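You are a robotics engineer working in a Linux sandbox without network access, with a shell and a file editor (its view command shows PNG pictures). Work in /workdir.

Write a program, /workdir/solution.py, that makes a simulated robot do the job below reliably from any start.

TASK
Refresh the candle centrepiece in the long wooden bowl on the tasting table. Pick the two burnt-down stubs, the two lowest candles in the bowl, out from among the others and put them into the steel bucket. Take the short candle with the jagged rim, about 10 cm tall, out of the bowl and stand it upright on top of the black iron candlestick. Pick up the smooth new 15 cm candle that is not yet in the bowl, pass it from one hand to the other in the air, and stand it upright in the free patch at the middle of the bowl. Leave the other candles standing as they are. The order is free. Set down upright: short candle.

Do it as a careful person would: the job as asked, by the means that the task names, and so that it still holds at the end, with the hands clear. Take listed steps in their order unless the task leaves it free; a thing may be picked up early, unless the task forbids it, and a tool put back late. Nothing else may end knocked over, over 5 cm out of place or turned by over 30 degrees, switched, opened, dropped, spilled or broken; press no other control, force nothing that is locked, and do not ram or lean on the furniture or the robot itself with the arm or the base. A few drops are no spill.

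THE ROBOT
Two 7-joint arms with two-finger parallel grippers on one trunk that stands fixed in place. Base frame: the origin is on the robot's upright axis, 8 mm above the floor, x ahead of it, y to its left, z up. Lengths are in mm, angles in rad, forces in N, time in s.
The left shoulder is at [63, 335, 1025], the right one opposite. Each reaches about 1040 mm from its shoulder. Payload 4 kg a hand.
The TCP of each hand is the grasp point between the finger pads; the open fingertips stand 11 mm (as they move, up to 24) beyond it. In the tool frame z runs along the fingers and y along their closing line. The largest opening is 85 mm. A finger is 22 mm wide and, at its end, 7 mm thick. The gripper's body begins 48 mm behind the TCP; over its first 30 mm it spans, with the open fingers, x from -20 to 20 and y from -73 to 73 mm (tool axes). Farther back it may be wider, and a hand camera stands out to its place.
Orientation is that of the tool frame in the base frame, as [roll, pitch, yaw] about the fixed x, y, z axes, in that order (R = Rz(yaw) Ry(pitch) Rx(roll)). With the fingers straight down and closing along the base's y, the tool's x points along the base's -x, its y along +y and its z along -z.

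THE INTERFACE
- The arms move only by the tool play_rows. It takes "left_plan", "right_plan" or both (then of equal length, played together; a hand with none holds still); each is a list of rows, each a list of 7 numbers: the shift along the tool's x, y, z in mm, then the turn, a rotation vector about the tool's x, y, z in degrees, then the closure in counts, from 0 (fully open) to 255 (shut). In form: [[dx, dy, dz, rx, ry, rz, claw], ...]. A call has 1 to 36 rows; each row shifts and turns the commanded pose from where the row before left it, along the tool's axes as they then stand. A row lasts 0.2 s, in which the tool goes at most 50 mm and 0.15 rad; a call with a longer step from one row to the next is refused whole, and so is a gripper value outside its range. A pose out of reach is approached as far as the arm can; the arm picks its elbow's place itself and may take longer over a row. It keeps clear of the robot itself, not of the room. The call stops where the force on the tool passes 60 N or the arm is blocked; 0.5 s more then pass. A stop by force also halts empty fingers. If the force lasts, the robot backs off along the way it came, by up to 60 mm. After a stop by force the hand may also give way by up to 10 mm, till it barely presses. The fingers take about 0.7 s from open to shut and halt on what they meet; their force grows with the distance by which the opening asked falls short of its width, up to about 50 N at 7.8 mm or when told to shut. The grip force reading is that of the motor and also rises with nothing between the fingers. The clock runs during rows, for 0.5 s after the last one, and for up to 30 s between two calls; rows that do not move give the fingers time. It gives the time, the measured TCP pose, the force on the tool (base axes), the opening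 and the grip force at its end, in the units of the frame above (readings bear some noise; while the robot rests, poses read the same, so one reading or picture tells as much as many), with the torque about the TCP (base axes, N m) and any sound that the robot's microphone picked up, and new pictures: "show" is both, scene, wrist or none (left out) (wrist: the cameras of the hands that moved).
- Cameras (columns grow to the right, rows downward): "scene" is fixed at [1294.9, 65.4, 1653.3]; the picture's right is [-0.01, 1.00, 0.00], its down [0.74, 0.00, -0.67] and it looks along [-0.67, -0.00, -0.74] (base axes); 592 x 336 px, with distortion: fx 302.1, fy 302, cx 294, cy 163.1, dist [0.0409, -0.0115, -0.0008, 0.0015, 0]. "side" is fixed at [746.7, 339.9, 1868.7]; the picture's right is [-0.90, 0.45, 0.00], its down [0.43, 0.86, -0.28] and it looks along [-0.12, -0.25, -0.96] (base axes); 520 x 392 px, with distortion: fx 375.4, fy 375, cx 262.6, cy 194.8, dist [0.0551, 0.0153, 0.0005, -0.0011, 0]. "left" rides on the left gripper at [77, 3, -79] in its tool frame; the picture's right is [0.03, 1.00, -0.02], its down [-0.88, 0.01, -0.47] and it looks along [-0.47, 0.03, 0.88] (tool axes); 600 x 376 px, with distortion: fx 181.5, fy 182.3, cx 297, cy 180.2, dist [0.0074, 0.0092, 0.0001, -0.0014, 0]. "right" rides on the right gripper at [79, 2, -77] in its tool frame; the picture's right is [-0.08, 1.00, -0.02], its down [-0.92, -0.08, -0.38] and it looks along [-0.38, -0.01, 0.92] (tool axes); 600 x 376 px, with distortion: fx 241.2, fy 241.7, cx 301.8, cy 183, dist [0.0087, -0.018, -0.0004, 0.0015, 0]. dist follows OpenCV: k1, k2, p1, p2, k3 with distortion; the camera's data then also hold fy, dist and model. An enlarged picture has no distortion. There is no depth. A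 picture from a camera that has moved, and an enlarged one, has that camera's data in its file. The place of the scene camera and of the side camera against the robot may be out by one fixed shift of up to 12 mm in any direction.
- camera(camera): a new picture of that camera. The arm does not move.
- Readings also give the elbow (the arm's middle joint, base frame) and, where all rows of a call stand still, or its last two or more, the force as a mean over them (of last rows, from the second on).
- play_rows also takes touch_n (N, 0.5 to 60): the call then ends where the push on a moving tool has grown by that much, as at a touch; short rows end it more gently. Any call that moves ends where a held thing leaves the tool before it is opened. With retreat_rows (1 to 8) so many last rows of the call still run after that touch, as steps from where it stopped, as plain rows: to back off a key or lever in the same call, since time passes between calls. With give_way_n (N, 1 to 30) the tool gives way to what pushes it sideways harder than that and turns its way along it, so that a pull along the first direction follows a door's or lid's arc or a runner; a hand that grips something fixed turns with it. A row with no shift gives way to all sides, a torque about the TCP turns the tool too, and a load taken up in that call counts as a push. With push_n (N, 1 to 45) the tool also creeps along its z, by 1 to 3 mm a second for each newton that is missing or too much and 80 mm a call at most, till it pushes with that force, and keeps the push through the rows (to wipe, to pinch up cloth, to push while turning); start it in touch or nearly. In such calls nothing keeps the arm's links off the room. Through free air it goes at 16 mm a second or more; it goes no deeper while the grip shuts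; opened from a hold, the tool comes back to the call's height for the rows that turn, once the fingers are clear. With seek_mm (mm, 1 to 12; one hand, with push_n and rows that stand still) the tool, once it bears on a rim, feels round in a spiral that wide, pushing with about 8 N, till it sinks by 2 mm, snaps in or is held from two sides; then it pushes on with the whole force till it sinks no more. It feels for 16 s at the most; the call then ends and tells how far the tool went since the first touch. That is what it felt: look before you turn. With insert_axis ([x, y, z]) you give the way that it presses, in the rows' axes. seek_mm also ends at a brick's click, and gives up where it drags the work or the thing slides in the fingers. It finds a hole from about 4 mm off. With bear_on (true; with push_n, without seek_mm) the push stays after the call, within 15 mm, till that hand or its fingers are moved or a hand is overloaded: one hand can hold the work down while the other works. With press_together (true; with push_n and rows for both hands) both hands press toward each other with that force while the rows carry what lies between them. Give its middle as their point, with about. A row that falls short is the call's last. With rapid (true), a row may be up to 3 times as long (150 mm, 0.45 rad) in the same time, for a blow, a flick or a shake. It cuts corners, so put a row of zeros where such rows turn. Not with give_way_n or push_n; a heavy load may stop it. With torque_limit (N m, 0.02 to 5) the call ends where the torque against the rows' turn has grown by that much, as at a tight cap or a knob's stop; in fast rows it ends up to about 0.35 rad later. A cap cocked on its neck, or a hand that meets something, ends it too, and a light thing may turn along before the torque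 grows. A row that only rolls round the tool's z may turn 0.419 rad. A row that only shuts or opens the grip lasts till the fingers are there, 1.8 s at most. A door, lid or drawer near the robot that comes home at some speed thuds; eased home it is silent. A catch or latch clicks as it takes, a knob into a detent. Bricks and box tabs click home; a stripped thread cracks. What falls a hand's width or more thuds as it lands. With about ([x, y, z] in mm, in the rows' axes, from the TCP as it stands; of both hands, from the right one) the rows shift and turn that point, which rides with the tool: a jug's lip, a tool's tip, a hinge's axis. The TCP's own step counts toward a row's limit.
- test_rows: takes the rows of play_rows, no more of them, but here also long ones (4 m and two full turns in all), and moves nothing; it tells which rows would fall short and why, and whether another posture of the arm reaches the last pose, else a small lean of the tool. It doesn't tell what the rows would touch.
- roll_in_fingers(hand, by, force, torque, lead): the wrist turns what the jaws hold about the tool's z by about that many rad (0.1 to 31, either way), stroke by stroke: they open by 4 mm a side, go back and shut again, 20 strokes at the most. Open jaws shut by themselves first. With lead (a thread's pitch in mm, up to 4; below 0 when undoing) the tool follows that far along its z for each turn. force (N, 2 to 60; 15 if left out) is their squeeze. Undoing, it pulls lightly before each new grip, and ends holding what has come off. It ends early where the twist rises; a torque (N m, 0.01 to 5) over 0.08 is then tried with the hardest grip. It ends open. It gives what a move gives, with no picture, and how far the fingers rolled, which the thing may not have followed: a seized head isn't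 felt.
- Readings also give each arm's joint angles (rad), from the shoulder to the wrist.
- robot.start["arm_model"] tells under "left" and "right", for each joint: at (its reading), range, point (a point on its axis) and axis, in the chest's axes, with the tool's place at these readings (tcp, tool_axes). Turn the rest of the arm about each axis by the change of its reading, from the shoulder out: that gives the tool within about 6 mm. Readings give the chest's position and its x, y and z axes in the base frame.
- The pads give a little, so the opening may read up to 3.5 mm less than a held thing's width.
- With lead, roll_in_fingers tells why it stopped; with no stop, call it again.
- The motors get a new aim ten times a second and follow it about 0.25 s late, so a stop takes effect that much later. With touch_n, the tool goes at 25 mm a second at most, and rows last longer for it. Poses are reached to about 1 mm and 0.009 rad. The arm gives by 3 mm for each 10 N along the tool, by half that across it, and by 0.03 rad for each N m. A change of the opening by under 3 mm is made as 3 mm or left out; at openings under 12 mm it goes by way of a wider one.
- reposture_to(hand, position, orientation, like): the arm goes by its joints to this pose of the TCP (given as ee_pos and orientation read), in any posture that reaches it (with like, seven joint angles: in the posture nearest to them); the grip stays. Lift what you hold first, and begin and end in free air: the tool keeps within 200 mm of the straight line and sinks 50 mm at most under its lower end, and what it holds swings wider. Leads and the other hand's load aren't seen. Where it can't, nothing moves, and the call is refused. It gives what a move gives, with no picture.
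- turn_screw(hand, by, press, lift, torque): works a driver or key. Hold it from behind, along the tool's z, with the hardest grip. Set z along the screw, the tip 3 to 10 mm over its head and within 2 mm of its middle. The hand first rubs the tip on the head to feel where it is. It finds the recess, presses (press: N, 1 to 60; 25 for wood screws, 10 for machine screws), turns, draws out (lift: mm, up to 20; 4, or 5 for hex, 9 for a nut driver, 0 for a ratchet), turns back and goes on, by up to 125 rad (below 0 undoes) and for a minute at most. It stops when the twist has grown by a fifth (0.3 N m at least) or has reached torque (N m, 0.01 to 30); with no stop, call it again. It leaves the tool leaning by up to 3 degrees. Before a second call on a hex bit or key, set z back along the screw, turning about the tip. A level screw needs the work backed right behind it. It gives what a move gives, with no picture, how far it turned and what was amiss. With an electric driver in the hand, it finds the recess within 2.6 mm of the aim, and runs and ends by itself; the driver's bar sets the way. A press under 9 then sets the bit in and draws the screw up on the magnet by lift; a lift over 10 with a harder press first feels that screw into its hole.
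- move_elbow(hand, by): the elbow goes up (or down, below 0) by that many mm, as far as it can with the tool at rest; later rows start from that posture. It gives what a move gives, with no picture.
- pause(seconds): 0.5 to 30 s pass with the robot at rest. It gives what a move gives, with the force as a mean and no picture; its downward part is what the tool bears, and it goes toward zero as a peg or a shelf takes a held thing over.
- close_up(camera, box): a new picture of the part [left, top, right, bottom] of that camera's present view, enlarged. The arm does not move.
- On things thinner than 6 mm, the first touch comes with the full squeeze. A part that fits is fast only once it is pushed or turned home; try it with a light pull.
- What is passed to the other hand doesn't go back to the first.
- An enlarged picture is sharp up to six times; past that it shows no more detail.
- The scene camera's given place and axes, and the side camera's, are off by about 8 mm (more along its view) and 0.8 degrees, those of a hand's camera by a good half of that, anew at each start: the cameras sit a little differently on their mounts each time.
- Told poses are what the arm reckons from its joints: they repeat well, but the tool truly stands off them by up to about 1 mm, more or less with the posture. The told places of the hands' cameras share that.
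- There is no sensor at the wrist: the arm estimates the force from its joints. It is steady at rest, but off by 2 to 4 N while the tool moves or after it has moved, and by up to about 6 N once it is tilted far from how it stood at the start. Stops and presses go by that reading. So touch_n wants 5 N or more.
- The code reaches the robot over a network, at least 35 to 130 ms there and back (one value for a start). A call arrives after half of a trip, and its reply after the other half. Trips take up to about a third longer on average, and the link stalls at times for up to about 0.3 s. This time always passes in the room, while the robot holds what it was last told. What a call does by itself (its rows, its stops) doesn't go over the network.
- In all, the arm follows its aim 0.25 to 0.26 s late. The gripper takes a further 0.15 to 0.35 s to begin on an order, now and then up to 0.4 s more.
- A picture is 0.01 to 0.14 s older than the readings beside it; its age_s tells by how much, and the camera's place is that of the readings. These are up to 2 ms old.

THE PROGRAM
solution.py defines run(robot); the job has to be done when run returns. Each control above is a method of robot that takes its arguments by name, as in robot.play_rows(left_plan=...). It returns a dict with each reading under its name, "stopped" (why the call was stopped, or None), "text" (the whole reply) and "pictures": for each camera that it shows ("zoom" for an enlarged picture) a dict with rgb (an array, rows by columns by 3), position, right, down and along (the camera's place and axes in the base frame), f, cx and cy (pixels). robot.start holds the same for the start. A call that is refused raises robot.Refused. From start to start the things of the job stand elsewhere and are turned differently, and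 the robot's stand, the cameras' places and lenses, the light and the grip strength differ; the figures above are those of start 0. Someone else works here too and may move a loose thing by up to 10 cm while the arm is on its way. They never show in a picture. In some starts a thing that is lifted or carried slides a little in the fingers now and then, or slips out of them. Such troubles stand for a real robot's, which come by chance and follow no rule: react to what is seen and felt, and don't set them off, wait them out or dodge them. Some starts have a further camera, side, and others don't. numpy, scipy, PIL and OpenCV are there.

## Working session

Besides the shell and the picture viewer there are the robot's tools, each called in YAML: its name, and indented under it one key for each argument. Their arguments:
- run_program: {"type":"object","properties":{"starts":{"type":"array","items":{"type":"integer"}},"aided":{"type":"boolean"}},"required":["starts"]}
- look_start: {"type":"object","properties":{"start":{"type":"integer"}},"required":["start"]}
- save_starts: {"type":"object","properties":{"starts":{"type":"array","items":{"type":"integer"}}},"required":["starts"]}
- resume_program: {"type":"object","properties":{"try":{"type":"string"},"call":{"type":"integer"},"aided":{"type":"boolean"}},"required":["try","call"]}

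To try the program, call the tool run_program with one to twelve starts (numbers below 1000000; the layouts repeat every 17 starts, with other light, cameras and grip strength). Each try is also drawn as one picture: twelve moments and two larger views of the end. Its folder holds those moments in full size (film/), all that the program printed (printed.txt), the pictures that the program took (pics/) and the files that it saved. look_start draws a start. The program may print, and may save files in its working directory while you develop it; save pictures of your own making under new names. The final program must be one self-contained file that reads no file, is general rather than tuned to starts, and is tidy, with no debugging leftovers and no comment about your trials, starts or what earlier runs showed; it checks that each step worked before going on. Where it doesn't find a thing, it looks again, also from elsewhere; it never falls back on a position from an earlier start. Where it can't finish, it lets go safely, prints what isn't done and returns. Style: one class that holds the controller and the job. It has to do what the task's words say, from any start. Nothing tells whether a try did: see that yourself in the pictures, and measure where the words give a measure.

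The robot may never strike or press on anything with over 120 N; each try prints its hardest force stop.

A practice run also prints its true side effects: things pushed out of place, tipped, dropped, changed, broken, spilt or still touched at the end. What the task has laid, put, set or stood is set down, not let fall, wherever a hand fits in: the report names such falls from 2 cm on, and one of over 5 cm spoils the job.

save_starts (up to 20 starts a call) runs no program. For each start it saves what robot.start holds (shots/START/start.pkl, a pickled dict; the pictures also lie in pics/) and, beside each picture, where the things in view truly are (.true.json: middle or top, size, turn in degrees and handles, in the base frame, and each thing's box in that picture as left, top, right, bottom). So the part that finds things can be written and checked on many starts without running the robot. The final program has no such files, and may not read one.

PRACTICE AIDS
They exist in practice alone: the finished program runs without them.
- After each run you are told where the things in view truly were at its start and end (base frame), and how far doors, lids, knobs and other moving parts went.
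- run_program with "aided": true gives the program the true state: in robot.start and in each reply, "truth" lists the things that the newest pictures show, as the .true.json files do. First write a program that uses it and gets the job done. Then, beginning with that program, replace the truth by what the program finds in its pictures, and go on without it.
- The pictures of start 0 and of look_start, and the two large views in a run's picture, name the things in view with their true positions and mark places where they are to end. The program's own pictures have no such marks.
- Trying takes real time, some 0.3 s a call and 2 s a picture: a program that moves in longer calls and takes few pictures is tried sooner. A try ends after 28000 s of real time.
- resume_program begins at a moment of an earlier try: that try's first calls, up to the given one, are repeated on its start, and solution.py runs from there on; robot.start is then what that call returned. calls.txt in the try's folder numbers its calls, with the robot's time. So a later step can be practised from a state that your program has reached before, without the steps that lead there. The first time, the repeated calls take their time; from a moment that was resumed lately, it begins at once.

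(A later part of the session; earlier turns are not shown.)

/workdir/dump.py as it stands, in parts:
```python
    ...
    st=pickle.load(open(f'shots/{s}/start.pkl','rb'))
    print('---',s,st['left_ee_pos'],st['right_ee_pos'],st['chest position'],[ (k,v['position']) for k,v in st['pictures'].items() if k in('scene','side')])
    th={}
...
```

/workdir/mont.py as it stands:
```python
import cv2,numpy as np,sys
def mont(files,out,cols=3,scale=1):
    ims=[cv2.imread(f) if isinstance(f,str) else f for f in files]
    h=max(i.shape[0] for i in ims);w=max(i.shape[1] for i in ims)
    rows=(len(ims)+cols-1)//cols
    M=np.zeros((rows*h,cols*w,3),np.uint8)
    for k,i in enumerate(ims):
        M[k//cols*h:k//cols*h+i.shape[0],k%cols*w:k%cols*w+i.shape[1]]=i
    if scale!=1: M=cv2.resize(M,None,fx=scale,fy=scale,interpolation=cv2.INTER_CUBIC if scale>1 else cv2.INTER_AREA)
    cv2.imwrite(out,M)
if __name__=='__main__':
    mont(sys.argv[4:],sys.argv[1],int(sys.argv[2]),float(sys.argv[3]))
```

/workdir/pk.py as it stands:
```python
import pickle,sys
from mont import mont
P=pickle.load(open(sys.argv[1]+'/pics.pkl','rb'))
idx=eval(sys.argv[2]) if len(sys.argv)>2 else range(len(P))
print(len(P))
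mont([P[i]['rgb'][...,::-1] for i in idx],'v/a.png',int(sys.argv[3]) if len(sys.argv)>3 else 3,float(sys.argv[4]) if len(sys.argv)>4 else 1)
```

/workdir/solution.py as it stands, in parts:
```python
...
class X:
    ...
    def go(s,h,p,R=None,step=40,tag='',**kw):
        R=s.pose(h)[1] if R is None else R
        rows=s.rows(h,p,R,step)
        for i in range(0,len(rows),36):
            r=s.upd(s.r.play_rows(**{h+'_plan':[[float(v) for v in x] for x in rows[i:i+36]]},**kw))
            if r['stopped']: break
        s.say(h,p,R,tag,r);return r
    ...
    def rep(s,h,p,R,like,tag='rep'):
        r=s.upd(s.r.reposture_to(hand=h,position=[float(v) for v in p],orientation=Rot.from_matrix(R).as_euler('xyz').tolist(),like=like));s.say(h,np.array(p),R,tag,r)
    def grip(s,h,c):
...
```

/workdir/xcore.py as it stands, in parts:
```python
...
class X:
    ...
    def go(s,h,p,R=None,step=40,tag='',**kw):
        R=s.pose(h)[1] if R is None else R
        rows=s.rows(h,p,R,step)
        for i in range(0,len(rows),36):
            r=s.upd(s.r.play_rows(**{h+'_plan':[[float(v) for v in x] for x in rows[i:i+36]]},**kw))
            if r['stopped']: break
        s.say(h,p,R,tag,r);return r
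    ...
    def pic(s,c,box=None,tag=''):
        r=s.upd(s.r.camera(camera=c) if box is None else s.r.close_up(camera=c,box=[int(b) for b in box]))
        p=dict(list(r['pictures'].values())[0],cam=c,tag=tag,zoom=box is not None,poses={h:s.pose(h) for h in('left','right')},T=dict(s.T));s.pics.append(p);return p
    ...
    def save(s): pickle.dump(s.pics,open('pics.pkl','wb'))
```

```bash
cd /workdir; mkdir -p src; cat > src/a_head.py <<'E'
"""Refresh the candle centrepiece on the tasting table.

Lengths are in mm and in the base frame. Tool angles are in degrees: yaw is where the fingers
point seen from above, pitch is how far they point below the level.
"""
import itertools

import cv2
import numpy as np
from scipy import ndimage, optimize
from scipy.spatial.transform import Rotation

HANDS = ("left", "right")
SIDE = {"left": 1.0, "right": -1.0}
OTHER = {"left": "right", "right": "left"}
UP = np.array([0.0, 0.0, 1.0])

WIDE = 85.0           # largest opening of the fingers
STRETCH = 12.0        # the arm stays this far short of being straight
KNUCKLE_DEPTH = 38.0  # the TCP goes this deep into the bucket: the knuckles would jam below its rim
NEW_HEIGHT = 150.0    # height of the new candle, as the task gives it
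ATTEMPTS = 5


def aim(yaw, pitch, roll=0.0):
    """Tool axes with the hand camera on top, then rolled about the fingers."""
    a, b = np.radians([yaw, pitch])
    z = np.array([np.cos(b) * np.cos(a), np.cos(b) * np.sin(a), -np.sin(b)])
    x = np.array([np.sin(b) * np.cos(a), np.sin(b) * np.sin(a), np.cos(b)])
    y = np.array([np.sin(a), -np.cos(a), 0.0])
    c, s = np.cos(np.radians(roll)), np.sin(np.radians(roll))
    return np.column_stack([c * x + s * y, c * y - s * x, z])


def at(xy, z):
    return np.array([xy[0], xy[1], z], float)


def norm(v):
    return np.linalg.norm(v, axis=-1)


def turn_between(a, b):
    """Rotation vector, in the axes a, that turns them into the axes b."""
    return Rotation.from_matrix(a.T @ b).as_rotvec()


def hand_spheres(opening):
    """The gripper, its camera and the wrist as spheres (x, y, z, radius) in the tool frame."""
    half, shut = opening / 2, 1 - opening / WIDE
    out = 13 * np.sin(shut * np.pi / 2)
    front, rear = np.array([half + 25, out - 47]), np.array([62 - 6 * shut ** 2, 24 * shut - 95])
    finger = [(7, half + 3.5, out + z, 4) for z in (7, -3)]
    finger += [(5, half + 6.5, out + z, 6) for z in (-10, -22, -34)]
    finger += [(7, *(front + k * (rear - front)), 7) for k in np.linspace(0, 1, 5)]
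    finger += [(8, 18, -62, 12), (4, 24, -88, 20)]
    parts = [(sx * x, sy * y, z, r) for x, y, z, r in finger for sx in (-1, 1) for sy in (-1, 1)]
    parts += [(0, 0, z, 39) for z in np.linspace(-120, -310, 9)]
    parts += [(82, 0, -102, 23), (-41, 0, -102, 17), (-41, 0, -120, 17)]
    parts += [(58, y, -158, 21) for y in (-28, 0, 28)]
    return np.array(parts, float)

E
cat > src/c_motion.py <<'E'

class Centrepiece:
    """Controller and job.

    A thing is a dict that describes an upright cylinder: name, xy, radius, foot and top.
    A step that fails raises RuntimeError, and is tried again after a fresh look.
    """

    def __init__(self, robot):
        self.robot = robot
        self.state = dict(robot.start)
        self.asked = {hand: WIDE for hand in HANDS}
        self.held = {hand: None for hand in HANDS}
        self.parked = set()
        self.things = []
        self.table = None
        self.bowl = None
        self.shoulder, self.links, self.mount = {}, {}, {}
        for hand in HANDS:
            model = robot.start["arm_model"][hand]
            joints = np.array(model["point"] + [model["tcp"]]) + robot.start["chest position"]
            self.shoulder[hand] = at(joints[0], joints[1][2])
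            self.links[hand] = norm(np.diff(joints[1::2], axis=0))

    # ---- arm geometry ----

    def pose(self, hand):
        axes = Rotation.from_euler("xyz", self.state[f"{hand}_orientation"]).as_matrix()
        return np.array(self.state[f"{hand}_ee_pos"]), axes

    def bearing(self, hand, xy):
        dx, dy = xy[:2] - self.shoulder[hand][:2]
        return np.degrees(np.arctan2(dy, dx))

    def wrist(self, hand, p, axes):
        """The wrist as seen from the shoulder, for one pose or for many."""
        return p - self.links[hand][2] * axes[..., 2] - self.shoulder[hand]

    def slack(self, hand, p, axes):
        """How much farther the arm could reach."""
        return self.links[hand][:2].sum() - STRETCH - norm(self.wrist(hand, p, axes))

    def drawn_in(self, hand, p, axes):
        """The point itself or, if that is too far, the nearest one in reach at its height."""
        wrist = self.wrist(hand, p, axes)
        reach = self.links[hand][:2].sum() - STRETCH
        level = np.sqrt(np.maximum(reach ** 2 - wrist[..., 2] ** 2, 1.0))
        excess = np.maximum(1 - level / norm(wrist[..., :2]), 0)
        return p - excess[..., None] * wrist * [1, 1, 0]

    def elbow(self, hand, wrist):
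        """The raised elbow as seen from the shoulder."""
        upper, fore, _ = self.links[hand]
        span = norm(wrist)[..., None]
        along = wrist / span
        across = UP - along * along[..., 2:]
        ahead = np.minimum((upper ** 2 - fore ** 2 + span ** 2) / (2 * span), upper)
        return ahead * along + np.sqrt(upper ** 2 - ahead ** 2) * across / norm(across)[..., None]

    def posture(self, hand, p, axes):
        """Joint angles for a pose, with the elbow up and the wrist unwound."""
        wrist = self.wrist(hand, p, axes)
        elbow = self.elbow(hand, wrist)
        yaw = np.arctan2(wrist[1], wrist[0])
        ahead = np.array([np.cos(yaw), np.sin(yaw), 0])
        upper, fore = (np.arctan2(v @ ahead, v[2]) for v in (elbow, wrist - elbow))
        rest = aim(np.degrees(yaw), np.degrees(fore) - 90).T @ axes
        twist = np.arctan(rest[1, 2] / (rest[0, 2] or 1e-9))
        rest = Rotation.from_rotvec(-twist * UP).as_matrix() @ rest
        bend, roll = np.arctan2(rest[0, 2], rest[2, 2]), np.arctan2(rest[1, 0], rest[1, 1])
        side = SIDE[hand]
        return [float(q) for q in (-side * yaw, upper, 0, fore - upper, side * twist, -bend, side * roll)]

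    def ground(self, xy):
        """Height of what lies below: the table, the bowl with its rim, or the chair backs."""
        bowl = self.bowl
        beyond = (np.abs((xy - bowl["xy"]) @ bowl["axes"]) - bowl["half"]).max(axis=-1)
        rim = np.interp(beyond, [-5, 40, 90, 140], [bowl["sand"], bowl["sand"] + 40, bowl["sand"] + 40, self.table])
        chairs = np.interp(xy[..., 0], [350, 430], [self.table + 215, self.table])
        return np.maximum(rim, chairs)

    def clearance(self, hand, p, axes, opening, skip=None):
        """Free room round the hand and the arm, for each of many poses."""
        parts = hand_spheres(opening)
        wrist = self.wrist(hand, p, axes)
        elbow = self.elbow(hand, wrist)
        arm = [wrist + k * (elbow - wrist) for k in np.linspace(0, 1, 9)] + [k * elbow for k in (0.6, 0.8)]
        centres = np.concatenate([p[:, None] + parts[:, :3] @ axes.transpose(0, 2, 1),
                                  self.shoulder[hand] + np.stack(arm, axis=1)], axis=1)
        radii = np.r_[parts[:, 3], np.full(len(arm), 58.0)]
        gap = centres[..., 2] - self.ground(centres[..., :2]) + 6
        for thing in self.things:
            if thing is not skip:
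                beside = norm(centres[..., :2] - thing["xy"]) - thing["radius"]
                above = centres[..., 2] - thing["top"]
                outside = np.hypot(np.maximum(beside, 0), np.maximum(above, 0))
                gap = np.minimum(gap, outside + np.minimum(np.maximum(beside, above), 0))
        return (gap - radii).min(axis=1)

    # ---- moving ----

    def call(self, control, **arguments):
        reply = getattr(self.robot, control)(**arguments)
        self.state.update(reply)
        return reply

    def claw(self, hand):
        return int(round(255 * (1 - self.asked[hand] / WIDE)))

    def rows(self, hand, p, axes, step):
        """Rows along a straight line that start and end gently and stay in reach."""
        p0, axes0 = self.pose(hand)
        turn = turn_between(axes0, axes)
        count = int(np.ceil(max(norm(p - p0) / step, norm(turn) / 0.11, 1)))
        pace = np.r_[0.2, 0.6, np.ones(count - 1), 0.6, 0.3, 0.1] if step > 8 else np.ones(count)
        rows, here, facing = [], p0, axes0
        for share in np.r_[np.cumsum(pace) / pace.sum(), 1.0]:
            turned = axes0 @ Rotation.from_rotvec(share * turn).as_matrix()
            there = p0 + share * (p - p0)
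            if norm(turn) > 0.1 and share < 0.999:
                there = self.drawn_in(hand, there, turned)
            row = np.r_[facing.T @ (there - here), np.degrees(turn_between(facing, turned))]
            rows.append(row.tolist() + [self.claw(hand)])
            here, facing = there, turned
        return rows

    def move(self, hand, p, axes=None, step=36.0, touch=None):
        """Move in a straight line. Tells whether a touch of that many newtons ended the move."""
        axes = self.pose(hand)[1] if axes is None else axes
        rows = self.rows(hand, p, axes, step)
        options = {"touch_n": touch} if touch else {}
        self.parked.discard(hand)
        for first in range(0, len(rows), 36):
            stopped = self.call("play_rows", **{f"{hand}_plan": rows[first:first + 36]}, **options)["stopped"]
            self.check_hold(hand, stopped)
            if stopped and touch:
                return True
            if stopped:
                raise RuntimeError(f"the {hand} arm was {stopped}")
        if norm(self.pose(hand)[0] - p) > 12:
            raise RuntimeError(f"the {hand} arm fell short of its aim")
        return False

    def swing(self, hand, p, axes):
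        """Go through free air by the joints, into a fresh posture."""
        self.parked.discard(hand)
        stopped = self.call("reposture_to", hand=hand, position=p.tolist(), like=self.posture(hand, p, axes),
                            orientation=Rotation.from_matrix(axes).as_euler("xyz").tolist())["stopped"]
        self.check_hold(hand, stopped)
        if stopped:
            raise RuntimeError(f"the {hand} arm was {stopped}")

    def cruise(self, hand):
        """Height of the TCP at which the hand and its load pass over everything."""
        load = self.held[hand]
        hang = max(load["hang"], 50) if load else 50
        return max(thing["top"] for thing in self.things) + hang + 50

    def rise(self, hand):
        p, axes = self.pose(hand)
        if self.things and p[2] < self.cruise(hand) - 15:
            self.move(hand, self.drawn_in(hand, at(p, self.cruise(hand)), axes), axes, step=28)

    def travel(self, hand, p, axes):
        """Rise, then go across to the point, or to above it if it lies low."""
        self.rise(hand)
        over = self.drawn_in(hand, at(p, max(p[2], self.cruise(hand))), axes)
        here, facing = self.pose(hand)
        whole = np.r_[facing.T @ (over - here), np.degrees(turn_between(facing, axes))].tolist()
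        verdict = self.robot.test_rows(**{f"{hand}_plan": [whole + [self.claw(hand)]]})
        if "joint" in verdict.get(f"{hand} hand would fall short", "").replace("joint 4", ""):
            self.swing(hand, over, axes)
        else:
            self.move(hand, over, axes)

    def park(self, hand):
        """Take the arm out to its own side, high over the table."""
        if hand not in self.parked:
            self.rise(hand)
            p, axes = np.array([500, 640 * SIDE[hand], self.table + 540]), aim(35 * SIDE[hand], 50)
            try:
                self.swing(hand, p, axes)
            except self.robot.Refused:
                self.move(hand, p, axes)
            self.parked.add(hand)

    def fingers(self, hand, opening):
        """Ask for an opening and give the one that results."""
        self.asked[hand] = min(opening, WIDE)
        self.call("play_rows", **{f"{hand}_plan": [[0.0] * 6 + [self.claw(hand)]] * 3})
        return self.state[f"{hand}_opening"]

    def grip(self, hand, thing, hang):
        """Shut the fingers on a candle whose foot is that far below the TCP."""
        width = self.fingers(hand, 0.0)
        if not 55 < width < WIDE - 1.5:
            self.fingers(hand, WIDE)
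            raise RuntimeError(f"the {hand} hand missed the {thing['name']}")
        self.held[hand] = {"thing": thing, "hang": hang, "width": width}

    def release(self, hand, opening=WIDE):
        load, self.held[hand] = self.held[hand], None
        return self.fingers(hand, opening) > load["width"] + 1.5

    def check_hold(self, hand, stopped):
        load = self.held[hand]
        if load and self.state[f"{hand}_opening"] < load["width"] - 15:
            self.held[hand] = None
            raise RuntimeError(f"the {load['thing']['name']} slipped out of the {hand} hand")

E
cat > src/e_job.py <<'E'
    # ---- planning ----

    def stand_off(self, p, axes):
        """Where the hand waits and looks before it goes in to p."""
        return p - 72 * axes[..., 2] + 12 * UP

    def bucket_axes(self, hand):
        """The steepest tool axes with which this hand gets over the bucket, and their pitch."""
        bucket = self.bucket
        for pitch in (89, 85, 80, 75, 70, 65, 60):
            axes = aim(self.bearing(hand, bucket["xy"]), pitch)
            if self.slack(hand, at(bucket["xy"], bucket["top"] + 85), axes) >= 0:
                return axes, pitch
        return None, 0

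    def hold_of(self, thing):
        """How a candle is taken: the height on its axis, how far that lies beyond the TCP, the
        pitches allowed and the best one, and for each hand that may do it, a handicap."""
        if thing is self.new:
            return thing["top"] - 24, 4, range(18, 51, 4), 46, {"left": 0}
        if thing is self.ragged:
            seat = at(self.stick["xy"], self.stick["top"] + 90)
            hands = {h: 0 for h in HANDS if self.slack(h, seat, aim(self.bearing(h, seat), 27)) > 0}
            return thing["foot"] + 60, 6, (18, 21, 24, 27), 24, hands
        steepest = {hand: self.bucket_axes(hand)[1] for hand in HANDS}
        hands = {hand: 0.6 * (89 - pitch) for hand, pitch in steepest.items() if pitch}
        return thing["top"] - 20, 7, range(26, 67, 4), 58, hands

    def plan_grasp(self, thing, xy=None, yaw_step=4):
        """The grasp with the most room, of a candle where it stands or where it might stand."""
        xy = thing["xy"] if xy is None else xy
        height, lead, pitches, best_pitch, hands = self.hold_of(thing)
        best = {"score": -np.inf, "room": -np.inf}
        for hand, handicap in hands.items():
            ahead = self.bearing(hand, xy)
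            angles = np.array(list(itertools.product(range(-40, 41, yaw_step), pitches)))
            axes = np.array([aim(ahead + yaw, pitch) for yaw, pitch in angles])
            p = at(xy, height) - lead * axes[..., 2]
            ok = self.slack(hand, p + 30 * UP, axes) >= 0
            ok &= self.slack(hand, p, axes) >= 0
            if not ok.any():
                continue
            angles, axes, p = angles[ok], axes[ok], p[ok]
            wait = self.stand_off(p, axes)
            way = (p, (p + wait) / 2, wait, self.drawn_in(hand, p + 100 * UP, axes))
            room = np.min([self.clearance(hand, q, axes, WIDE, thing) for q in way], axis=0)
            score = (np.minimum(room, 16) + 0.25 * np.minimum(room, 40) - handicap
                     - 0.08 * np.abs(angles[:, 0]) - 0.12 * np.abs(angles[:, 1] - best_pitch))
            for failed in thing.get("failed_yaws", []):
                score -= 5 * (np.abs(ahead + angles[:, 0] - failed) < 12)
            k = np.argmax(score)
            if score[k] > best["score"]:
                best = {"score": score[k], "room": room[k], "hand": hand, "p": p[k], "axes": axes[k],
                        "yaw": ahead + angles[k, 0], "pitch": angles[k, 1], "lead": lead}
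        return best

    def plan_slide(self, stub):
        """A place on the sand, in free line from the stub, where the open hand fits round it."""
        bowl, best, best_score = self.bowl, None, -np.inf
        others = [thing for thing in self.things if thing is not stub]
        for way, angle in itertools.product((45, 75, 105), np.radians(np.arange(80, 281, 12))):
            xy = stub["xy"] + way * np.array([np.cos(angle), np.sin(angle)])
            line = np.linspace(stub["xy"], xy, 8)[2:]
            gap = min(norm(line - other["xy"]).min() - other["radius"] for other in others) - stub["radius"]
            on_sand = np.all(np.abs((xy - bowl["xy"]) @ bowl["axes"]) < bowl["half"] - stub["radius"] - 20)
            if gap > 8 and on_sand:
                score = self.plan_grasp(stub, xy, yaw_step=10)["score"] + 0.2 * min(gap, 25) - 0.02 * way
                if score > best_score:
                    best, best_score = xy, score
        if best is None:
            raise RuntimeError(f"there is no free place to slide the {stub['name']} to")
        return best

    def plan_hook(self, stub, goal):
        """Hand and tool axes for drawing the stub along by a shut fingertip in its hollow, and
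        the TCP's offset from the middle of that hollow."""
        corners = np.array([(x, y, 24.0) for x in (-10, 10) for y in (-7, 7)])
        floor, best = stub["top"] - 16, {"score": -np.inf, "room": -np.inf}
        for hand in HANDS:
            ahead = self.bearing(hand, stub["xy"])
            angles = np.array(list(itertools.product(range(-40, 41, 5), range(18, 55, 3), (-50, 50))))
            axes = np.array([aim(ahead + yaw, pitch, roll) for yaw, pitch, roll in angles])
            tips = corners @ axes.transpose(0, 2, 1)
            lowest = tips[np.arange(len(tips)), tips[..., 2].argmin(axis=1)]
            left = np.cross(UP, axes[..., 2])
            offset = -11 * np.sign(angles[:, 2:]) * left / norm(left)[:, None] - lowest
            ok = self.slack(hand, at(stub["xy"], floor) + offset, axes) >= 0
            if not ok.any():
                continue
            angles, axes, offset = angles[ok], axes[ok], offset[ok]
            way = [at(xy, floor) + offset for xy in np.linspace(stub["xy"], goal, 4)]
            way.append(self.stand_off(way[0] + 25 * UP, axes))
            room = np.min([self.clearance(hand, p, axes, 0.0, stub) for p in way], axis=0)
            score = np.minimum(room, 16) + 0.25 * angles[:, 1] - 0.04 * np.abs(angles[:, 0])
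            k = np.argmax(score)
            if score[k] > best["score"]:
                best = {"score": score[k], "room": room[k], "hand": hand, "axes": axes[k], "offset": offset[k]}
        if best["room"] < 2:
            raise RuntimeError(f"no hand gets at the {stub['name']}")
        return best["hand"], best["axes"], best["offset"]

    # ---- the job ----

    def close_in(self, hand, thing, p, axes):
        """Go to the stand-off of p and look at the thing. Gives p corrected by what is seen, or
        None if the thing stands so differently that the move has to be planned anew."""
        expected, wait = thing["xy"], self.stand_off(p, axes)
        self.park(OTHER[hand])
        self.travel(hand, wait, axes)
        self.sight(hand, thing)
        if norm(thing["xy"] - expected) > 10:
            return None
        self.move(hand, wait + at(thing["xy"] - expected, 0), axes, step=24)
        self.sight(hand, thing)
        return p + at(thing["xy"] - expected, 0) if norm(thing["xy"] - expected) <= 10 else None

    def slide_clear(self, stub):
        """Draw a hemmed-in stub away from the tall candles."""
        goal = self.plan_slide(stub)
        hand, axes, offset = self.plan_hook(stub, goal)
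        over = self.close_in(hand, stub, at(stub["xy"], stub["top"] + 10) + offset, axes)
        if over is not None:
            self.fingers(hand, 0.0)
            self.move(hand, over, axes, step=12)
            self.move(hand, over - 32 * UP, axes, step=2.5, touch=7)
            self.move(hand, at(goal + offset[:2], self.pose(hand)[0][2] + 0.5), axes, step=6)
            self.move(hand, self.pose(hand)[0] + 45 * UP, axes, step=15)
        self.rise(hand)
        self.fingers(hand, WIDE)
        self.sight(hand, stub, goal if over is not None else None)

    def pick(self, thing):
        """Take a standing candle and lift it. Gives the grasp that was used."""
        for _ in range(ATTEMPTS):
            grasp = self.plan_grasp(thing)
            if grasp["room"] < 9 and any(thing is stub for stub in self.stubs):
                self.slide_clear(thing)
                continue
            if grasp["room"] < 2:
                raise RuntimeError(f"no hand gets at the {thing['name']}")
            hand, axes = grasp["hand"], grasp["axes"]
            p = self.close_in(hand, thing, grasp["p"], axes)
            if p is None:
                continue
            wait = self.stand_off(p, axes)
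            self.move(hand, wait + 0.15 * (p - wait), axes, step=6)
            if self.move(hand, p, axes, step=5, touch=7) and norm(self.pose(hand)[0] - p) > 5:
                thing.setdefault("failed_yaws", []).append(grasp["yaw"])
                self.move(hand, wait, axes, step=12)
                continue
            self.grip(hand, thing, self.pose(hand)[0][2] - thing["foot"])
            self.move(hand, self.drawn_in(hand, p + 70 * UP, axes), axes, step=14)
            self.check_load(hand)
            return grasp
        raise RuntimeError(f"the {thing['name']} could not be taken")

    def set_down(self, hand, foot, axes, lead):
        """Lower the held candle upright onto the point foot, let go and draw back."""
        load = self.held[hand]
        p = at(foot - lead * axes[:, 2], foot[2] + load["hang"])
        self.move(hand, self.drawn_in(hand, p + 70 * UP, axes), axes, step=24)
        self.move(hand, p + 28 * UP, axes, step=12)
        if not self.move(hand, p - 20 * UP, axes, step=2.5, touch=7):
            raise RuntimeError(f"the {load['thing']['name']} met nothing to stand on")
        self.release(hand)
        thing = load["thing"]
        lifted = foot[2] - thing["foot"]
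        thing.update(xy=foot[:2], foot=foot[2], top=thing["top"] + lifted, mark=thing["mark"] + lifted)
        self.move(hand, self.pose(hand)[0] - 80 * axes[:, 2], axes, step=12)
        self.rise(hand)

    def discard(self, stub):
        hand = self.pick(stub)["hand"]
        bucket = self.bucket
        self.hover_over(hand, bucket, 60)
        axes, _ = self.bucket_axes(hand)
        if axes is None:
            raise RuntimeError(f"the bucket is out of the {hand} hand's reach")
        mouth = at(bucket["xy"], bucket["top"])
        self.travel(hand, mouth, axes)
        self.move(hand, mouth - 85 * axes[:, 2], axes, step=24)
        self.sight(hand, bucket)
        mouth = at(bucket["xy"], bucket["top"])
        self.move(hand, mouth - 75 * axes[:, 2], axes, step=12)
        self.move(hand, mouth + KNUCKLE_DEPTH * axes[:, 2], axes, step=5, touch=6)
        self.release(hand, self.held[hand]["width"] + 5)
        self.move(hand, mouth + 15 * axes[:, 2], axes, step=6)
        self.fingers(hand, WIDE)
        self.move(hand, mouth - 85 * axes[:, 2], axes, step=15)
        self.hover_over(hand, bucket, 60)
        self.things = [thing for thing in self.things if thing is not stub]

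    def hover_over(self, hand, thing, pitch):
        """Bring the hand to where its camera sees the thing past the fingers' load, and look."""
        axes = aim(self.bearing(hand, thing["xy"]), pitch)
        height = self.cruise(hand)
        gaze = aim(self.bearing(hand, thing["xy"]), pitch + 2)[:, 2]
        lens = axes @ [80, 0, -78]
        p = at(thing["xy"], thing["top"]) + gaze * (height + lens[2] - thing["top"]) / gaze[2] - lens
        self.travel(hand, p, axes)
        self.sight(hand, thing)

    def mount_ragged(self):
        grasp = self.pick(self.ragged)
        hand, stick = grasp["hand"], self.stick
        axes = aim(self.bearing(hand, stick["xy"]), grasp["pitch"])
        aside = at(stick["xy"], stick["top"]) - 110 * SIDE[hand] * axes[:, 1] - 40 * axes[:, 2]
        self.travel(hand, aside, axes)
        self.sight(hand, stick)
        self.travel(hand, at(stick["xy"], stick["top"]), axes)
        self.check_load(hand)
        self.set_down(hand, at(stick["xy"], stick["top"]), axes, grasp["lead"])
        self.hover_over(hand, self.ragged, 45)

    def free_patch(self):
        """The point of the bowl's middle part that is farthest from the candles."""
        bowl = self.bowl
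        line = bowl["xy"] + np.arange(-130, 131, 2)[:, None] * bowl["axes"][:, 1]
        gaps = [norm(line - thing["xy"]) - thing["radius"] for thing in self.things if thing is not self.new]
        return at(line[np.argmax(np.min(gaps, axis=0))], bowl["sand"])

    def renew(self):
        candle = self.new
        grasp = self.pick(candle)
        giver = grasp["hand"]
        taker = OTHER[giver]
        offered, taking = aim(-60 * SIDE[giver], grasp["pitch"]), aim(60 * SIDE[giver], 16)
        self.travel(giver, np.array([620, np.clip(candle["xy"][1], -120, 120), self.cruise(giver)]), offered)
        p, _ = self.pose(giver)
        middle = at(p + grasp["lead"] * offered[:, 2], p[2] - self.held[giver]["hang"] + NEW_HEIGHT / 2)
        self.swing(taker, middle - 170 * taking[:, 2], taking)
        middle = self.sight_offered(taker, middle)
        self.move(taker, middle - 75 * taking[:, 2], taking, step=20)
        middle = self.sight_offered(taker, middle)
        if self.move(taker, middle - 3 * taking[:, 2], taking, step=5, touch=7):
            raise RuntimeError("the taking hand touched the candle")
        self.grip(taker, candle, NEW_HEIGHT / 2 + 1)
        self.release(giver)
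        self.move(giver, self.drawn_in(giver, p - 100 * offered[:, 2], offered), offered, step=15)
        self.check_load(taker)
        self.park(giver)
        foot = self.free_patch()
        axes = aim(self.bearing(taker, foot), 16)
        self.travel(taker, foot, axes)
        self.set_down(taker, foot, axes, 3)
        self.hover_over(taker, candle, 45)

    def run(self):
        self.survey()
        for stub in sorted(self.stubs, key=lambda stub: -self.plan_grasp(stub)["score"]):
            self.discard(stub)
        self.renew()
        self.mount_ragged()
        for hand in HANDS:
            self.park(hand)


E
cat > src/aided.py <<'E'
import pickle, traceback
np.set_printoptions(precision=1, suppress=True, linewidth=200)
class Aided(Centrepiece):
    def call(s, control, **a):
        r = super().call(control, **a)
        if 'truth' in r: s.tr = r['truth']
        if control in ('play_rows', 'reposture_to'):
            h = a.get('hand') or ('left' if 'left_plan' in a else 'right')
            print(control[:4], h[0], r['t'], r[h+'_ee_pos'], 'o', r[h+'_opening'], 'F', r[h+'_contact_force'], 'q', np.round(r[h+'_joint angles'],1).tolist(), int(r[h+'_elbow'][2]), 'T' if 'touch_n' in a else '', ('STOP ' + r['stopped'][:150]) if r['stopped'] else '', [v for k, v in r.items() if 'sound' in k or 'heard' in k] or '')
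        return r
    def shot(s, c, P=None, rad=None, tag=''):
        box = None
        if P is not None:
            p = s.robot.start['pictures'][c]
            o = np.array(p['position']); Rc = np.array([p['right'], p['down'], p['along']])
            if c in HANDS:
                p0 = np.array(s.robot.start[c+'_ee_pos']); R0 = Rotation.from_euler('xyz', s.robot.start[c+'_orientation']).as_matrix(); p1, R1 = s.pose(c)
                o = p1+R1@R0.T@(o-p0); Rc = Rc@R0@R1.T
            q = Rc@(np.array(P)-o); u, v = p['cx']+p['f']*q[0]/q[2], p['cy']+p['f']*q[1]/q[2]; k = p['f']*rad/q[2]; H, W = p['rgb'].shape[:2]
            box = [int(max(0, u-k)), int(max(0, v-k)), int(min(W, u+k)), int(min(H, v+k))]
            if box[2]-box[0] < 20 or box[3]-box[1] < 20: return
        r = s.call('camera', camera=c) if box is None else s.call('close_up', camera=c, box=box)
        s.pics.append(dict(list(r['pictures'].values())[0], cam=c, tag=tag, zoom=box is not None, poses={h: s.pose(h) for h in HANDS}, truth=s.tr, opening={h: s.state[h+'_opening'] for h in HANDS}))
    def survey(s):
        s.tr = s.robot.start['truth']
        T = {t['name']: t for t in s.tr}
        def mk(t): return dict(name=t['name'], size=t['size'], xy=np.array(t['centre'][:2]), radius=t['size'][0]/2, foot=t['foot_top_z'][0], top=t['foot_top_z'][1], mark=0)
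        s.stubs = [mk(t) for t in s.tr if t['name'] == 'candle stub']
        s.new, s.ragged, s.stick, s.bucket = (mk(T[n]) for n in ('new pillar candle', 'short ragged candle', 'iron candlestick', 'steel spittoon'))
        m = np.array(T["dough bowl's middle"]['top']); a = np.radians(T["dough bowl's middle"]['yaw']-180)
        ax = np.array([[np.cos(a), -np.sin(a)], [np.sin(a), np.cos(a)]])
        s.bowl = dict(xy=m[:2]-40*ax[:, 1], axes=ax, half=np.array([115, 465]), sand=m[2]); s.table = s.new['foot']
        s.things = s.stubs+[s.new, s.ragged, s.stick, s.bucket]+[dict(name='other', xy=m[:2]+ax@[u, v], radius=50, foot=m[2], top=m[2]+h) for u, v, h in ((-36, 150, 160), (86, 142, 186), (53, -119, 188), (-4, -186, 126))]
        for h in HANDS: s.swing(h, np.array([600, 230*SIDE[h], 1260.]), aim(0, 52))
        cl = at(m[:2]+ax@[0, 280], m[2]+80)
        def shots(h, tag):
            s.shot(h, tag=tag); s.shot(h, cl, 130, tag+'c'); s.shot(h, at(m[:2]+ax@[0, -60], m[2]+130), 130, tag+'m')
        for h in HANDS:
            shots(h, 's1'); p, R = s.pose(h); s.shot(h, p, 45, 'fingers')
        for h in HANDS: s.move(h, np.array([470, cl[1]*.7+170*SIDE[h], 1240.]), aim(0, 58)); s.shot(h, tag='s0')
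        for h in HANDS:
            R = aim(-12*SIDE[h], 45); s.move(h, s.drawn_in(h, np.array([830, cl[1]*.8-20+170*SIDE[h], 1150.]), R), R); shots(h, 's2'); p, R = s.pose(h); s.shot(h, p, 45, 'fingers')
    def sight(s, hand, thing, guess=None):
        s.shot(hand, tag='sight '+thing['name'])
        s.shot(hand, at(thing['xy'] if guess is None else guess, thing['top']-10), thing['radius']+25, 'sight '+thing['name'])
        for t in s.tr:
            if t['name'] == thing['name'] and t['size'] == thing['size']:
                d = np.array(t['centre'][:2])-thing['xy']; thing['xy'] = np.array(t['centre'][:2])
                print('SIGHT', t['name'], t['centre'], t['tilt'], 'MOVED' if norm(d) > 5 else '', d)
    def sight_offered(s, hand, middle):
        s.shot(hand, tag='offered')
        t = [t for t in s.tr if t['name'] == 'new pillar candle'][0]; print('OFFER', np.array(t['centre'])-middle, t['tilt'])
        return np.array(t['centre'])
    def check_load(s, hand):
        s.shot(hand, tag='load'); th = s.held[hand]['thing']; p, R = s.pose(hand)
        for t in s.tr:
            if t['name'] == th['name'] and t['size'] == th['size']: print('LOAD', t['name'], np.array(t['centre'])-p, t['tilt'], s.held[hand]['width'])
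    def plan_grasp(s, thing, xy=None, **k):
        g = super().plan_grasp(thing, xy, **k)
        if xy is None: print('PLAN', thing['name'], {k: (round(float(v), 1) if k != 'hand' else v) for k, v in g.items() if k not in ('p', 'axes')})
        return g
    def plan_hook(s, stub, goal):
        r = super().plan_hook(stub, goal); print('HOOK', r[0], goal-stub['xy'], np.degrees(np.arctan2(r[1][1, 2], r[1][0, 2])), np.degrees(np.arcsin(-r[1][2, 2])), r[2]); return r
def run(robot):
    j = Aided(robot); j.pics = []
    try: j.run(); print('DONE')
    except Exception: print('FAIL', traceback.format_exc()[-300:]); j.shot('side'); j.shot('left'); j.shot('right')
    pickle.dump(j.pics, open('pics.pkl', 'wb')); pickle.dump(robot.start, open('start.pkl', 'wb'))
    print(' '*1500)
E
cat src/a_head.py src/c_motion.py src/e_job.py src/aided.py > solution.py; python3 -c "import solution"; df -h . | tail -1
```

```text
/dev/vda        252G  1.5G   80G   2% /
```

run_program:
  starts: [3,9]
  aided: true

```text
start 3: the program ran to its end; ended at 83 s after 61 calls; force stops 0; side effects: none; picture: runs/007_start3/film.png
truly, at the start (base frame, mm): candle stub middle [918.0, 2.0, 829.0], turned -163.0 degrees; steel spittoon middle [600.0, 250.0, 830.0], turned -164.0 degrees; candle stub middle [1013.0, -60.0, 825.0], turned 165.0 degrees; short ragged candle middle [968.0, 90.0, 852.0], turned 95.0 degrees; iron candlestick middle [611.0, -2.0, 856.0], turned 171.0 degrees; new pillar candle middle [645.0, -264.0, 829.0], turned -177.0 degrees; dough bowl's middle top [968.0, -298.0, 799.0], turned -178.0 degrees
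truly, at the end (base frame, mm): candle stub middle [583.0, 256.0, 788.0], turned 163.0 degrees; steel spittoon middle [599.0, 251.0, 830.0], turned -164.0 degrees; candle stub middle [1013.0, -60.0, 825.0], turned 165.0 degrees; short ragged candle middle [968.0, 90.0, 852.0], turned 95.0 degrees; iron candlestick middle [611.0, -2.0, 856.0], turned 171.0 degrees; new pillar candle middle [645.0, -264.0, 829.0], turned -177.0 degrees; dough bowl's middle top [968.0, -298.0, 799.0], turned -178.0 degrees
0 [600.9, 249.7, 892.1] o 78.8 F [0.4, -0.5, -1.5] q [0.3, 0.7, 0.2, 1.4, -0.2, 1.1, 0.1] 1350   
play l 74.5 [600.8, 249.6, 892.0] o 84.7 F [0.3, -0.5, -1.4] q [0.3, 0.7, 0.2, 1.4, -0.2, 1.1, 0.1] 1350   
play l 77.5 [598.2, 250.4, 991.7] o 84.7 F [0.0, 1.0, -1.7] q [0.3, 0.6, 0.2, 1.2, -0.1, 1.3, 0.1] 1374   
play l 79.8 [597.7, 250.5, 1086.6] o 84.7 F [0.9, -0.3, -2.0] q [0.3, 0.6, 0.2, 1.0, -0.1, 1.6, 0.1] 1381   
play l 82.7 [419.2, 277.8, 1087.6] o 84.7 F [0.1, 0.7, -0.4] q [0.4, -0.2, 0.2, 2.1, 0.1, 0.8, -0.1] 1434   
SIGHT steel spittoon [599.0, 251.0, 830.0] 0  [-1.  1.]
PLAN candle stub {'score': -68.6, 'room': -39.5, 'hand': 'right', 'yaw': 3.8, 'pitch': 26.0, 'lead': 7.0}
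FAIL b, goal); print('HOOK', r[0], goal-stub['xy'], np.degrees(np.arctan2(r[1][1, 2], r[1][0, 2])), np.degrees(np.arcsin(-r[1][2, 2])), r[2]); return r
  File "solution.py", line 371, in plan_hook
    raise RuntimeError(f"no hand gets at the {stub['name']}")
RuntimeError: no hand gets at the candle stub

start 9: the program ran to its end; ended at 105 s after 71 calls; force stops 0; side effects: candle is still touched; picture: runs/007_start9/film.png
truly, at the start (base frame, mm): candle stub middle [912.0, -302.0, 836.0], turned 108.0 degrees; steel spittoon middle [650.0, 11.0, 837.0], turned -169.0 degrees; candle stub middle [1002.0, -351.0, 832.0], turned -140.0 degrees; short ragged candle middle [965.0, -219.0, 858.0], turned 144.0 degrees; iron candlestick middle [631.0, -268.0, 862.0], turned -179.0 degrees; new pillar candle middle [589.0, -525.0, 836.0], turned 172.0 degrees; dough bowl's middle top [926.0, -596.0, 806.0], turned 175.0 degrees
truly, at the end (base frame, mm): candle stub middle [649.0, 13.0, 795.0], turned 133.0 degrees; steel spittoon middle [650.0, 11.0, 837.0], turned -169.0 degrees; candle stub middle [864.0, -295.0, 839.0], turned -142.0 degrees; short ragged candle middle [965.0, -219.0, 858.0], turned 144.0 degrees; iron candlestick middle [631.0, -268.0, 862.0], turned -179.0 degrees; new pillar candle middle [589.0, -525.0, 836.0], turned 172.0 degrees; dough bowl's middle top [926.0, -595.0, 806.0], turned 175.0 degrees; tall thick candle middle [904.0, -443.0, 886.0], turned 175.0 degrees; tall dripped candle middle [1024.0, -462.0, 899.0], turned 175.0 degrees; long wooden dough bowl middle [922.0, -635.0, 803.0], turned 175.0 degrees; tall pillar candle middle [967.0, -718.0, 900.0], turned 175.0 degrees; tapestry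 table runner middle [934.0, -744.0, 762.0], its own corners [[1248.0, 651.0, 762.0], [890.0, 685.0, 762.0], [621.0, -2137.0, 762.0], [979.0, -2171.0, 762.0]], 100% lying open
q [0.1, 1.0, 0.3, 0.4, -0.2, 1.0, 0.8] 1248   
SIGHT candle stub [1002.0, -351.0, 832.0] 0  [0. 0.]
play r 91.7 [945.1, -330.4, 956.2] o 85.0 F [0.1, 0.1, 1.0] q [0.1, 1.0, 0.3, 0.8, -0.2, 0.6, 0.8] 1240   
SIGHT candle stub [1002.0, -351.0, 832.0] 0  [0. 0.]
play r 94.0 [945.1, -330.4, 956.3] o 0.0 F [0.2, -0.1, 1.3] q [0.1, 1.0, 0.3, 0.8, -0.2, 0.6, 0.8] 1240   
play r 97.0 [995.4, -336.4, 893.4] o 0.0 F [-1.1, 1.5, -1.2] q [0.1, 1.3, 0.3, 0.4, -0.2, 0.7, 0.8] 1137   
play r 100.3 [994.6, -335.8, 860.8] o 0.0 F [1.1, 0.6, 0.8] q [0.1, 1.3, 0.3, 0.4, -0.2, 0.7, 0.8] 1126 T  
play r 104.7 [899.8, -312.4, 877.7] o 0.0 F [10.3, -2.8, 10.8] q [0.2, 1.0, 0.3, 1.1, -0.2, 0.2, 0.8] 1253   
FAIL l + offset[:2], self.pose(hand)[0][2] + 0.5), axes, step=6)
    ~~~~~~~~~^^^^^^^^^^^^^^^^^^^^^^^^^^^^^^^^^^^^^^^^^^^^^^^^^^^^^^^^^^^^^^^^^^^^^^^^
  File "solution.py", line 203, in move
    raise RuntimeError(f"the {hand} arm fell short of its aim")
RuntimeError: the right arm fell short of its aim
```

```bash
cd /workdir; for d in runs/007_*; do echo $d; grep -E "^[A-Z]|STOP" $d/printed.txt | grep -v "SIGHT.* 0  \[" | sed -e 's/ q \[.*\] [0-9]* / /;s/stopped in row//;s/(.* hand): the force on the tool changed.*//' -e "s/, /,/g;s/'//g" | cut -c1-170; done
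```

```text
runs/007_start3
PLAN candle stub {score: 17.5,room: 22.4,hand: left,yaw: 7.1,pitch: 42.0,lead: 7.0}
PLAN candle stub {score: -68.6,room: -39.5,hand: right,yaw: 3.8,pitch: 26.0,lead: 7.0}
PLAN candle stub {score: 17.5,room: 22.4,hand: left,yaw: 7.1,pitch: 42.0,lead: 7.0}
LOAD candle stub [  5.8   2.  -15.8] 1 73.9
PLAN candle stub {score: -68.6,room: -39.5,hand: right,yaw: 3.8,pitch: 26.0,lead: 7.0}
FAIL b,goal); print(HOOK,r[0],goal-stub[xy],np.degrees(np.arctan2(r[1][1,2],r[1][0,2])),np.degrees(np.arcsin(-r[1][2,2])),r[2]); return r
RuntimeError: no hand gets at the candle stub
runs/007_start9
PLAN candle stub {score: 17.9,room: 17.1,hand: right,yaw: 1.9,pitch: 58.0,lead: 7.0}
PLAN candle stub {score: -13.9,room: -6.7,hand: right,yaw: -17.3,pitch: 42.0,lead: 7.0}
PLAN candle stub {score: 17.9,room: 17.1,hand: right,yaw: 1.9,pitch: 58.0,lead: 7.0}
LOAD candle stub [  5.   -1.6 -16.7] 0 77.3
PLAN candle stub {score: -11.2,room: -3.8,hand: right,yaw: -21.3,pitch: 38.0,lead: 7.0}
HOOK right [-100.9   28.9] -6.276947403096614 45.0 [-7.  15.  25.3]
FAIL l + offset[:2],self.pose(hand)[0][2] + 0.5),axes,step=6)
RuntimeError: the right arm fell short of its aim
```

```bash
cd /workdir; python3 pk.py runs/007_start9 "[-7,-6,-5,-4,-3,-1]" 3 0.9; ls runs/007_start9/film; grep -n "" runs/007_start9/calls.txt | tail -9
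```

```text
35
00_0s.png
01_9s.png
02_25s.png
03_32s.png
04_39s.png
05_55s.png
06_62s.png
07_79s.png
08_84s.png
09_89s.png
10_100s.png
11_105s.png
63:63 91.8 s camera
64:64 91.9 s close_up
65:65 94.0 s play_rows
66:66 97.0 s play_rows
67:67 100.3 s play_rows
68:68 104.7 s play_rows
69:69 104.8 s camera
70:70 104.8 s camera
71:71 104.9 s camera
```

View /workdir/v/a.png

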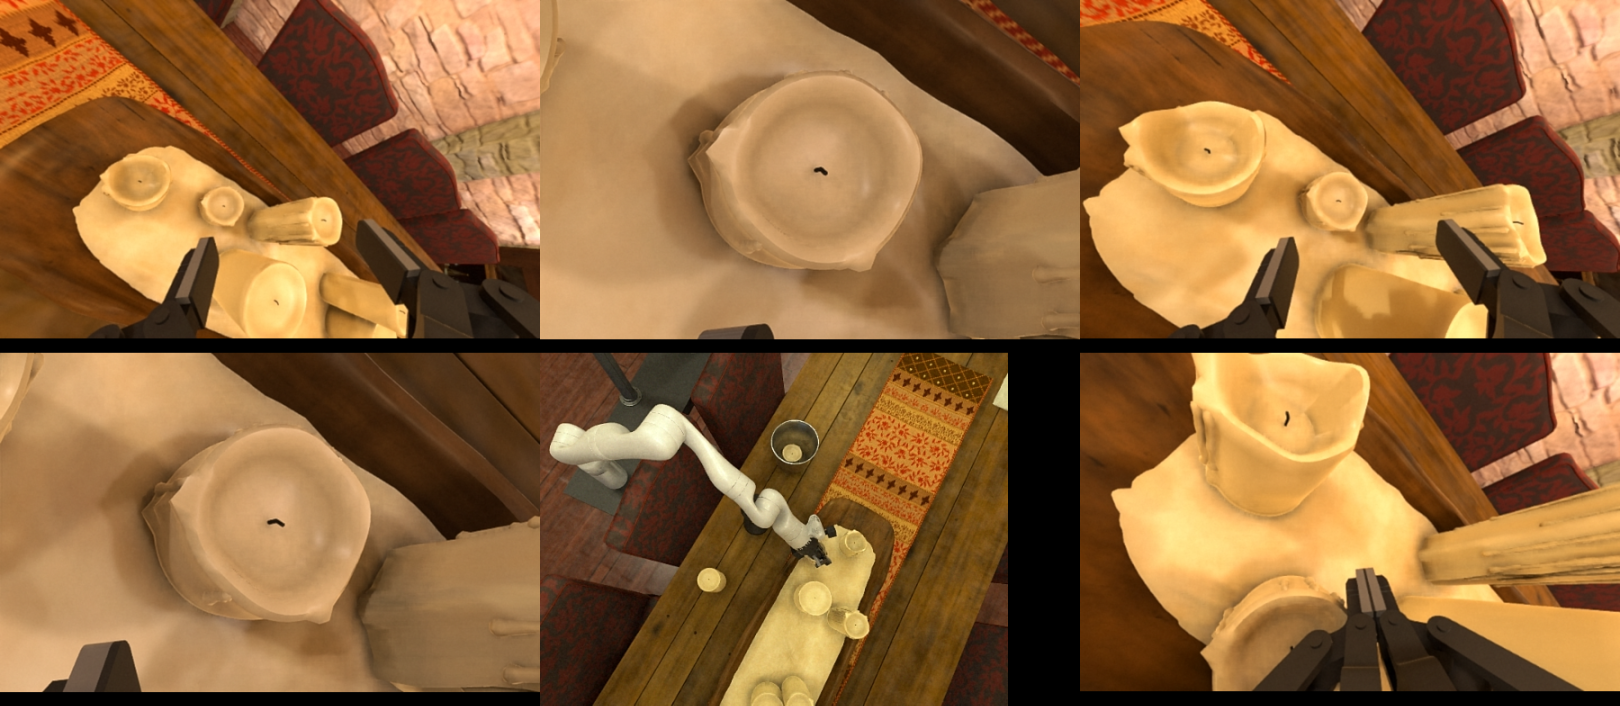

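```bash
cd /workdir; cat > e4.py <<'E'
def run(robot):
    x=X(robot);H='right';x.claw[H]=255;x.say=lambda *a:None
    def show():
        x.pic(H);t=x.T['B'];print(x.pose(H)[0],x.st[H+'_contact_force'],t['c'],t['tilt'],t['yaw'])
    show();p,R=x.pose(H)
    for dz in(14,20,26,32): x.go(H,p-[0,0,dz],R,step=2.5);show()
    for f in(.1,.2,.35,.5,.7,1): x.go(H,p+[-95*f,24*f,-32],R,step=6);show()
    x.save()
E
cat xcore.py e4.py > solution.py
```

```text
(no output)
```

resume_program:
  try: "007_start9"
  call: 66
  aided: true

```text
start 9: the program ran to its end; ended at 110 s after 21 calls; force stops 0; side effects: candle is still touched; picture: runs/008_start9/film.png
truly, at the start (base frame, mm): candle stub middle [912.0, -302.0, 836.0], turned 108.0 degrees; steel spittoon middle [650.0, 11.0, 837.0], turned -169.0 degrees; candle stub middle [1002.0, -351.0, 832.0], turned -140.0 degrees; short ragged candle middle [965.0, -219.0, 858.0], turned 144.0 degrees; iron candlestick middle [631.0, -268.0, 862.0], turned -179.0 degrees; new pillar candle middle [589.0, -525.0, 836.0], turned 172.0 degrees; dough bowl's middle top [926.0, -596.0, 806.0], turned 175.0 degrees
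truly, at the end (base frame, mm): candle stub middle [649.0, 13.0, 795.0], turned 133.0 degrees; steel spittoon middle [650.0, 11.0, 837.0], turned -169.0 degrees; candle stub middle [867.0, -297.0, 837.0], turned -143.0 degrees; short ragged candle middle [965.0, -219.0, 858.0], turned 144.0 degrees; iron candlestick middle [631.0, -268.0, 862.0], turned -179.0 degrees; new pillar candle middle [589.0, -525.0, 836.0], turned 172.0 degrees; dough bowl's middle top [926.0, -595.0, 806.0], turned 175.0 degrees; tall thick candle middle [904.0, -443.0, 886.0], turned 175.0 degrees; tall dripped candle middle [1024.0, -463.0, 899.0], turned 175.0 degrees; long wooden dough bowl middle [922.0, -635.0, 803.0], turned 175.0 degrees; tall pillar candle middle [967.0, -718.0, 900.0], turned 175.0 degrees; tapestry table runner middle [934.0, -744.0, 762.0], its own corners [[1248.0, 651.0, 762.0], [890.0, 685.0, 762.0], [621.0, -2137.0, 762.0], [979.0, -2171.0, 762.0]], 100% lying open
[ 995.2 -336.5  893.4] [-1.1, 1.5, -1.2] [ 924. -310.  832.] 0 -140.0
[ 995.4 -336.9  878.2] [0.9, 1.7, 0.4] [ 924. -310.  832.] 0 -140.0
[ 995.3 -335.9  874.4] [0.0, 0.4, 1.0] [ 924. -310.  832.] 0 -140.0
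[ 994.7 -336.4  866.9] [-0.2, 1.7, 0.4] [ 924. -310.  832.] 0 -140.0
[ 995.2 -336.3  861.3] [1.9, 1.6, -0.4] [ 924. -310.  832.] 0 -140.0
[ 985.3 -334.3  862.4] [0.2, 1.4, -0.7] [ 924. -310.  832.] 0 -140.0
[ 976.3 -331.7  860.5] [0.6, 1.2, 0.6] [ 924. -310.  832.] 0 -140.0
[ 961.9 -327.7  862.4] [0.5, 0.3, -0.8] [ 919. -309.  832.] 0 -142.0
[ 947.7 -325.5  861.7] [1.5, -0.2, 1.4] [ 905. -305.  832.] 0 -142.0
[ 928.4 -319.2  861.1] [1.6, -0.5, 2.2] [ 885. -299.  832.] 0 -143.0
[ 905.8 -316.8  870.7] [9.5, -2.4, 6.6] [ 867. -297.  837.] 9 -143.0
```

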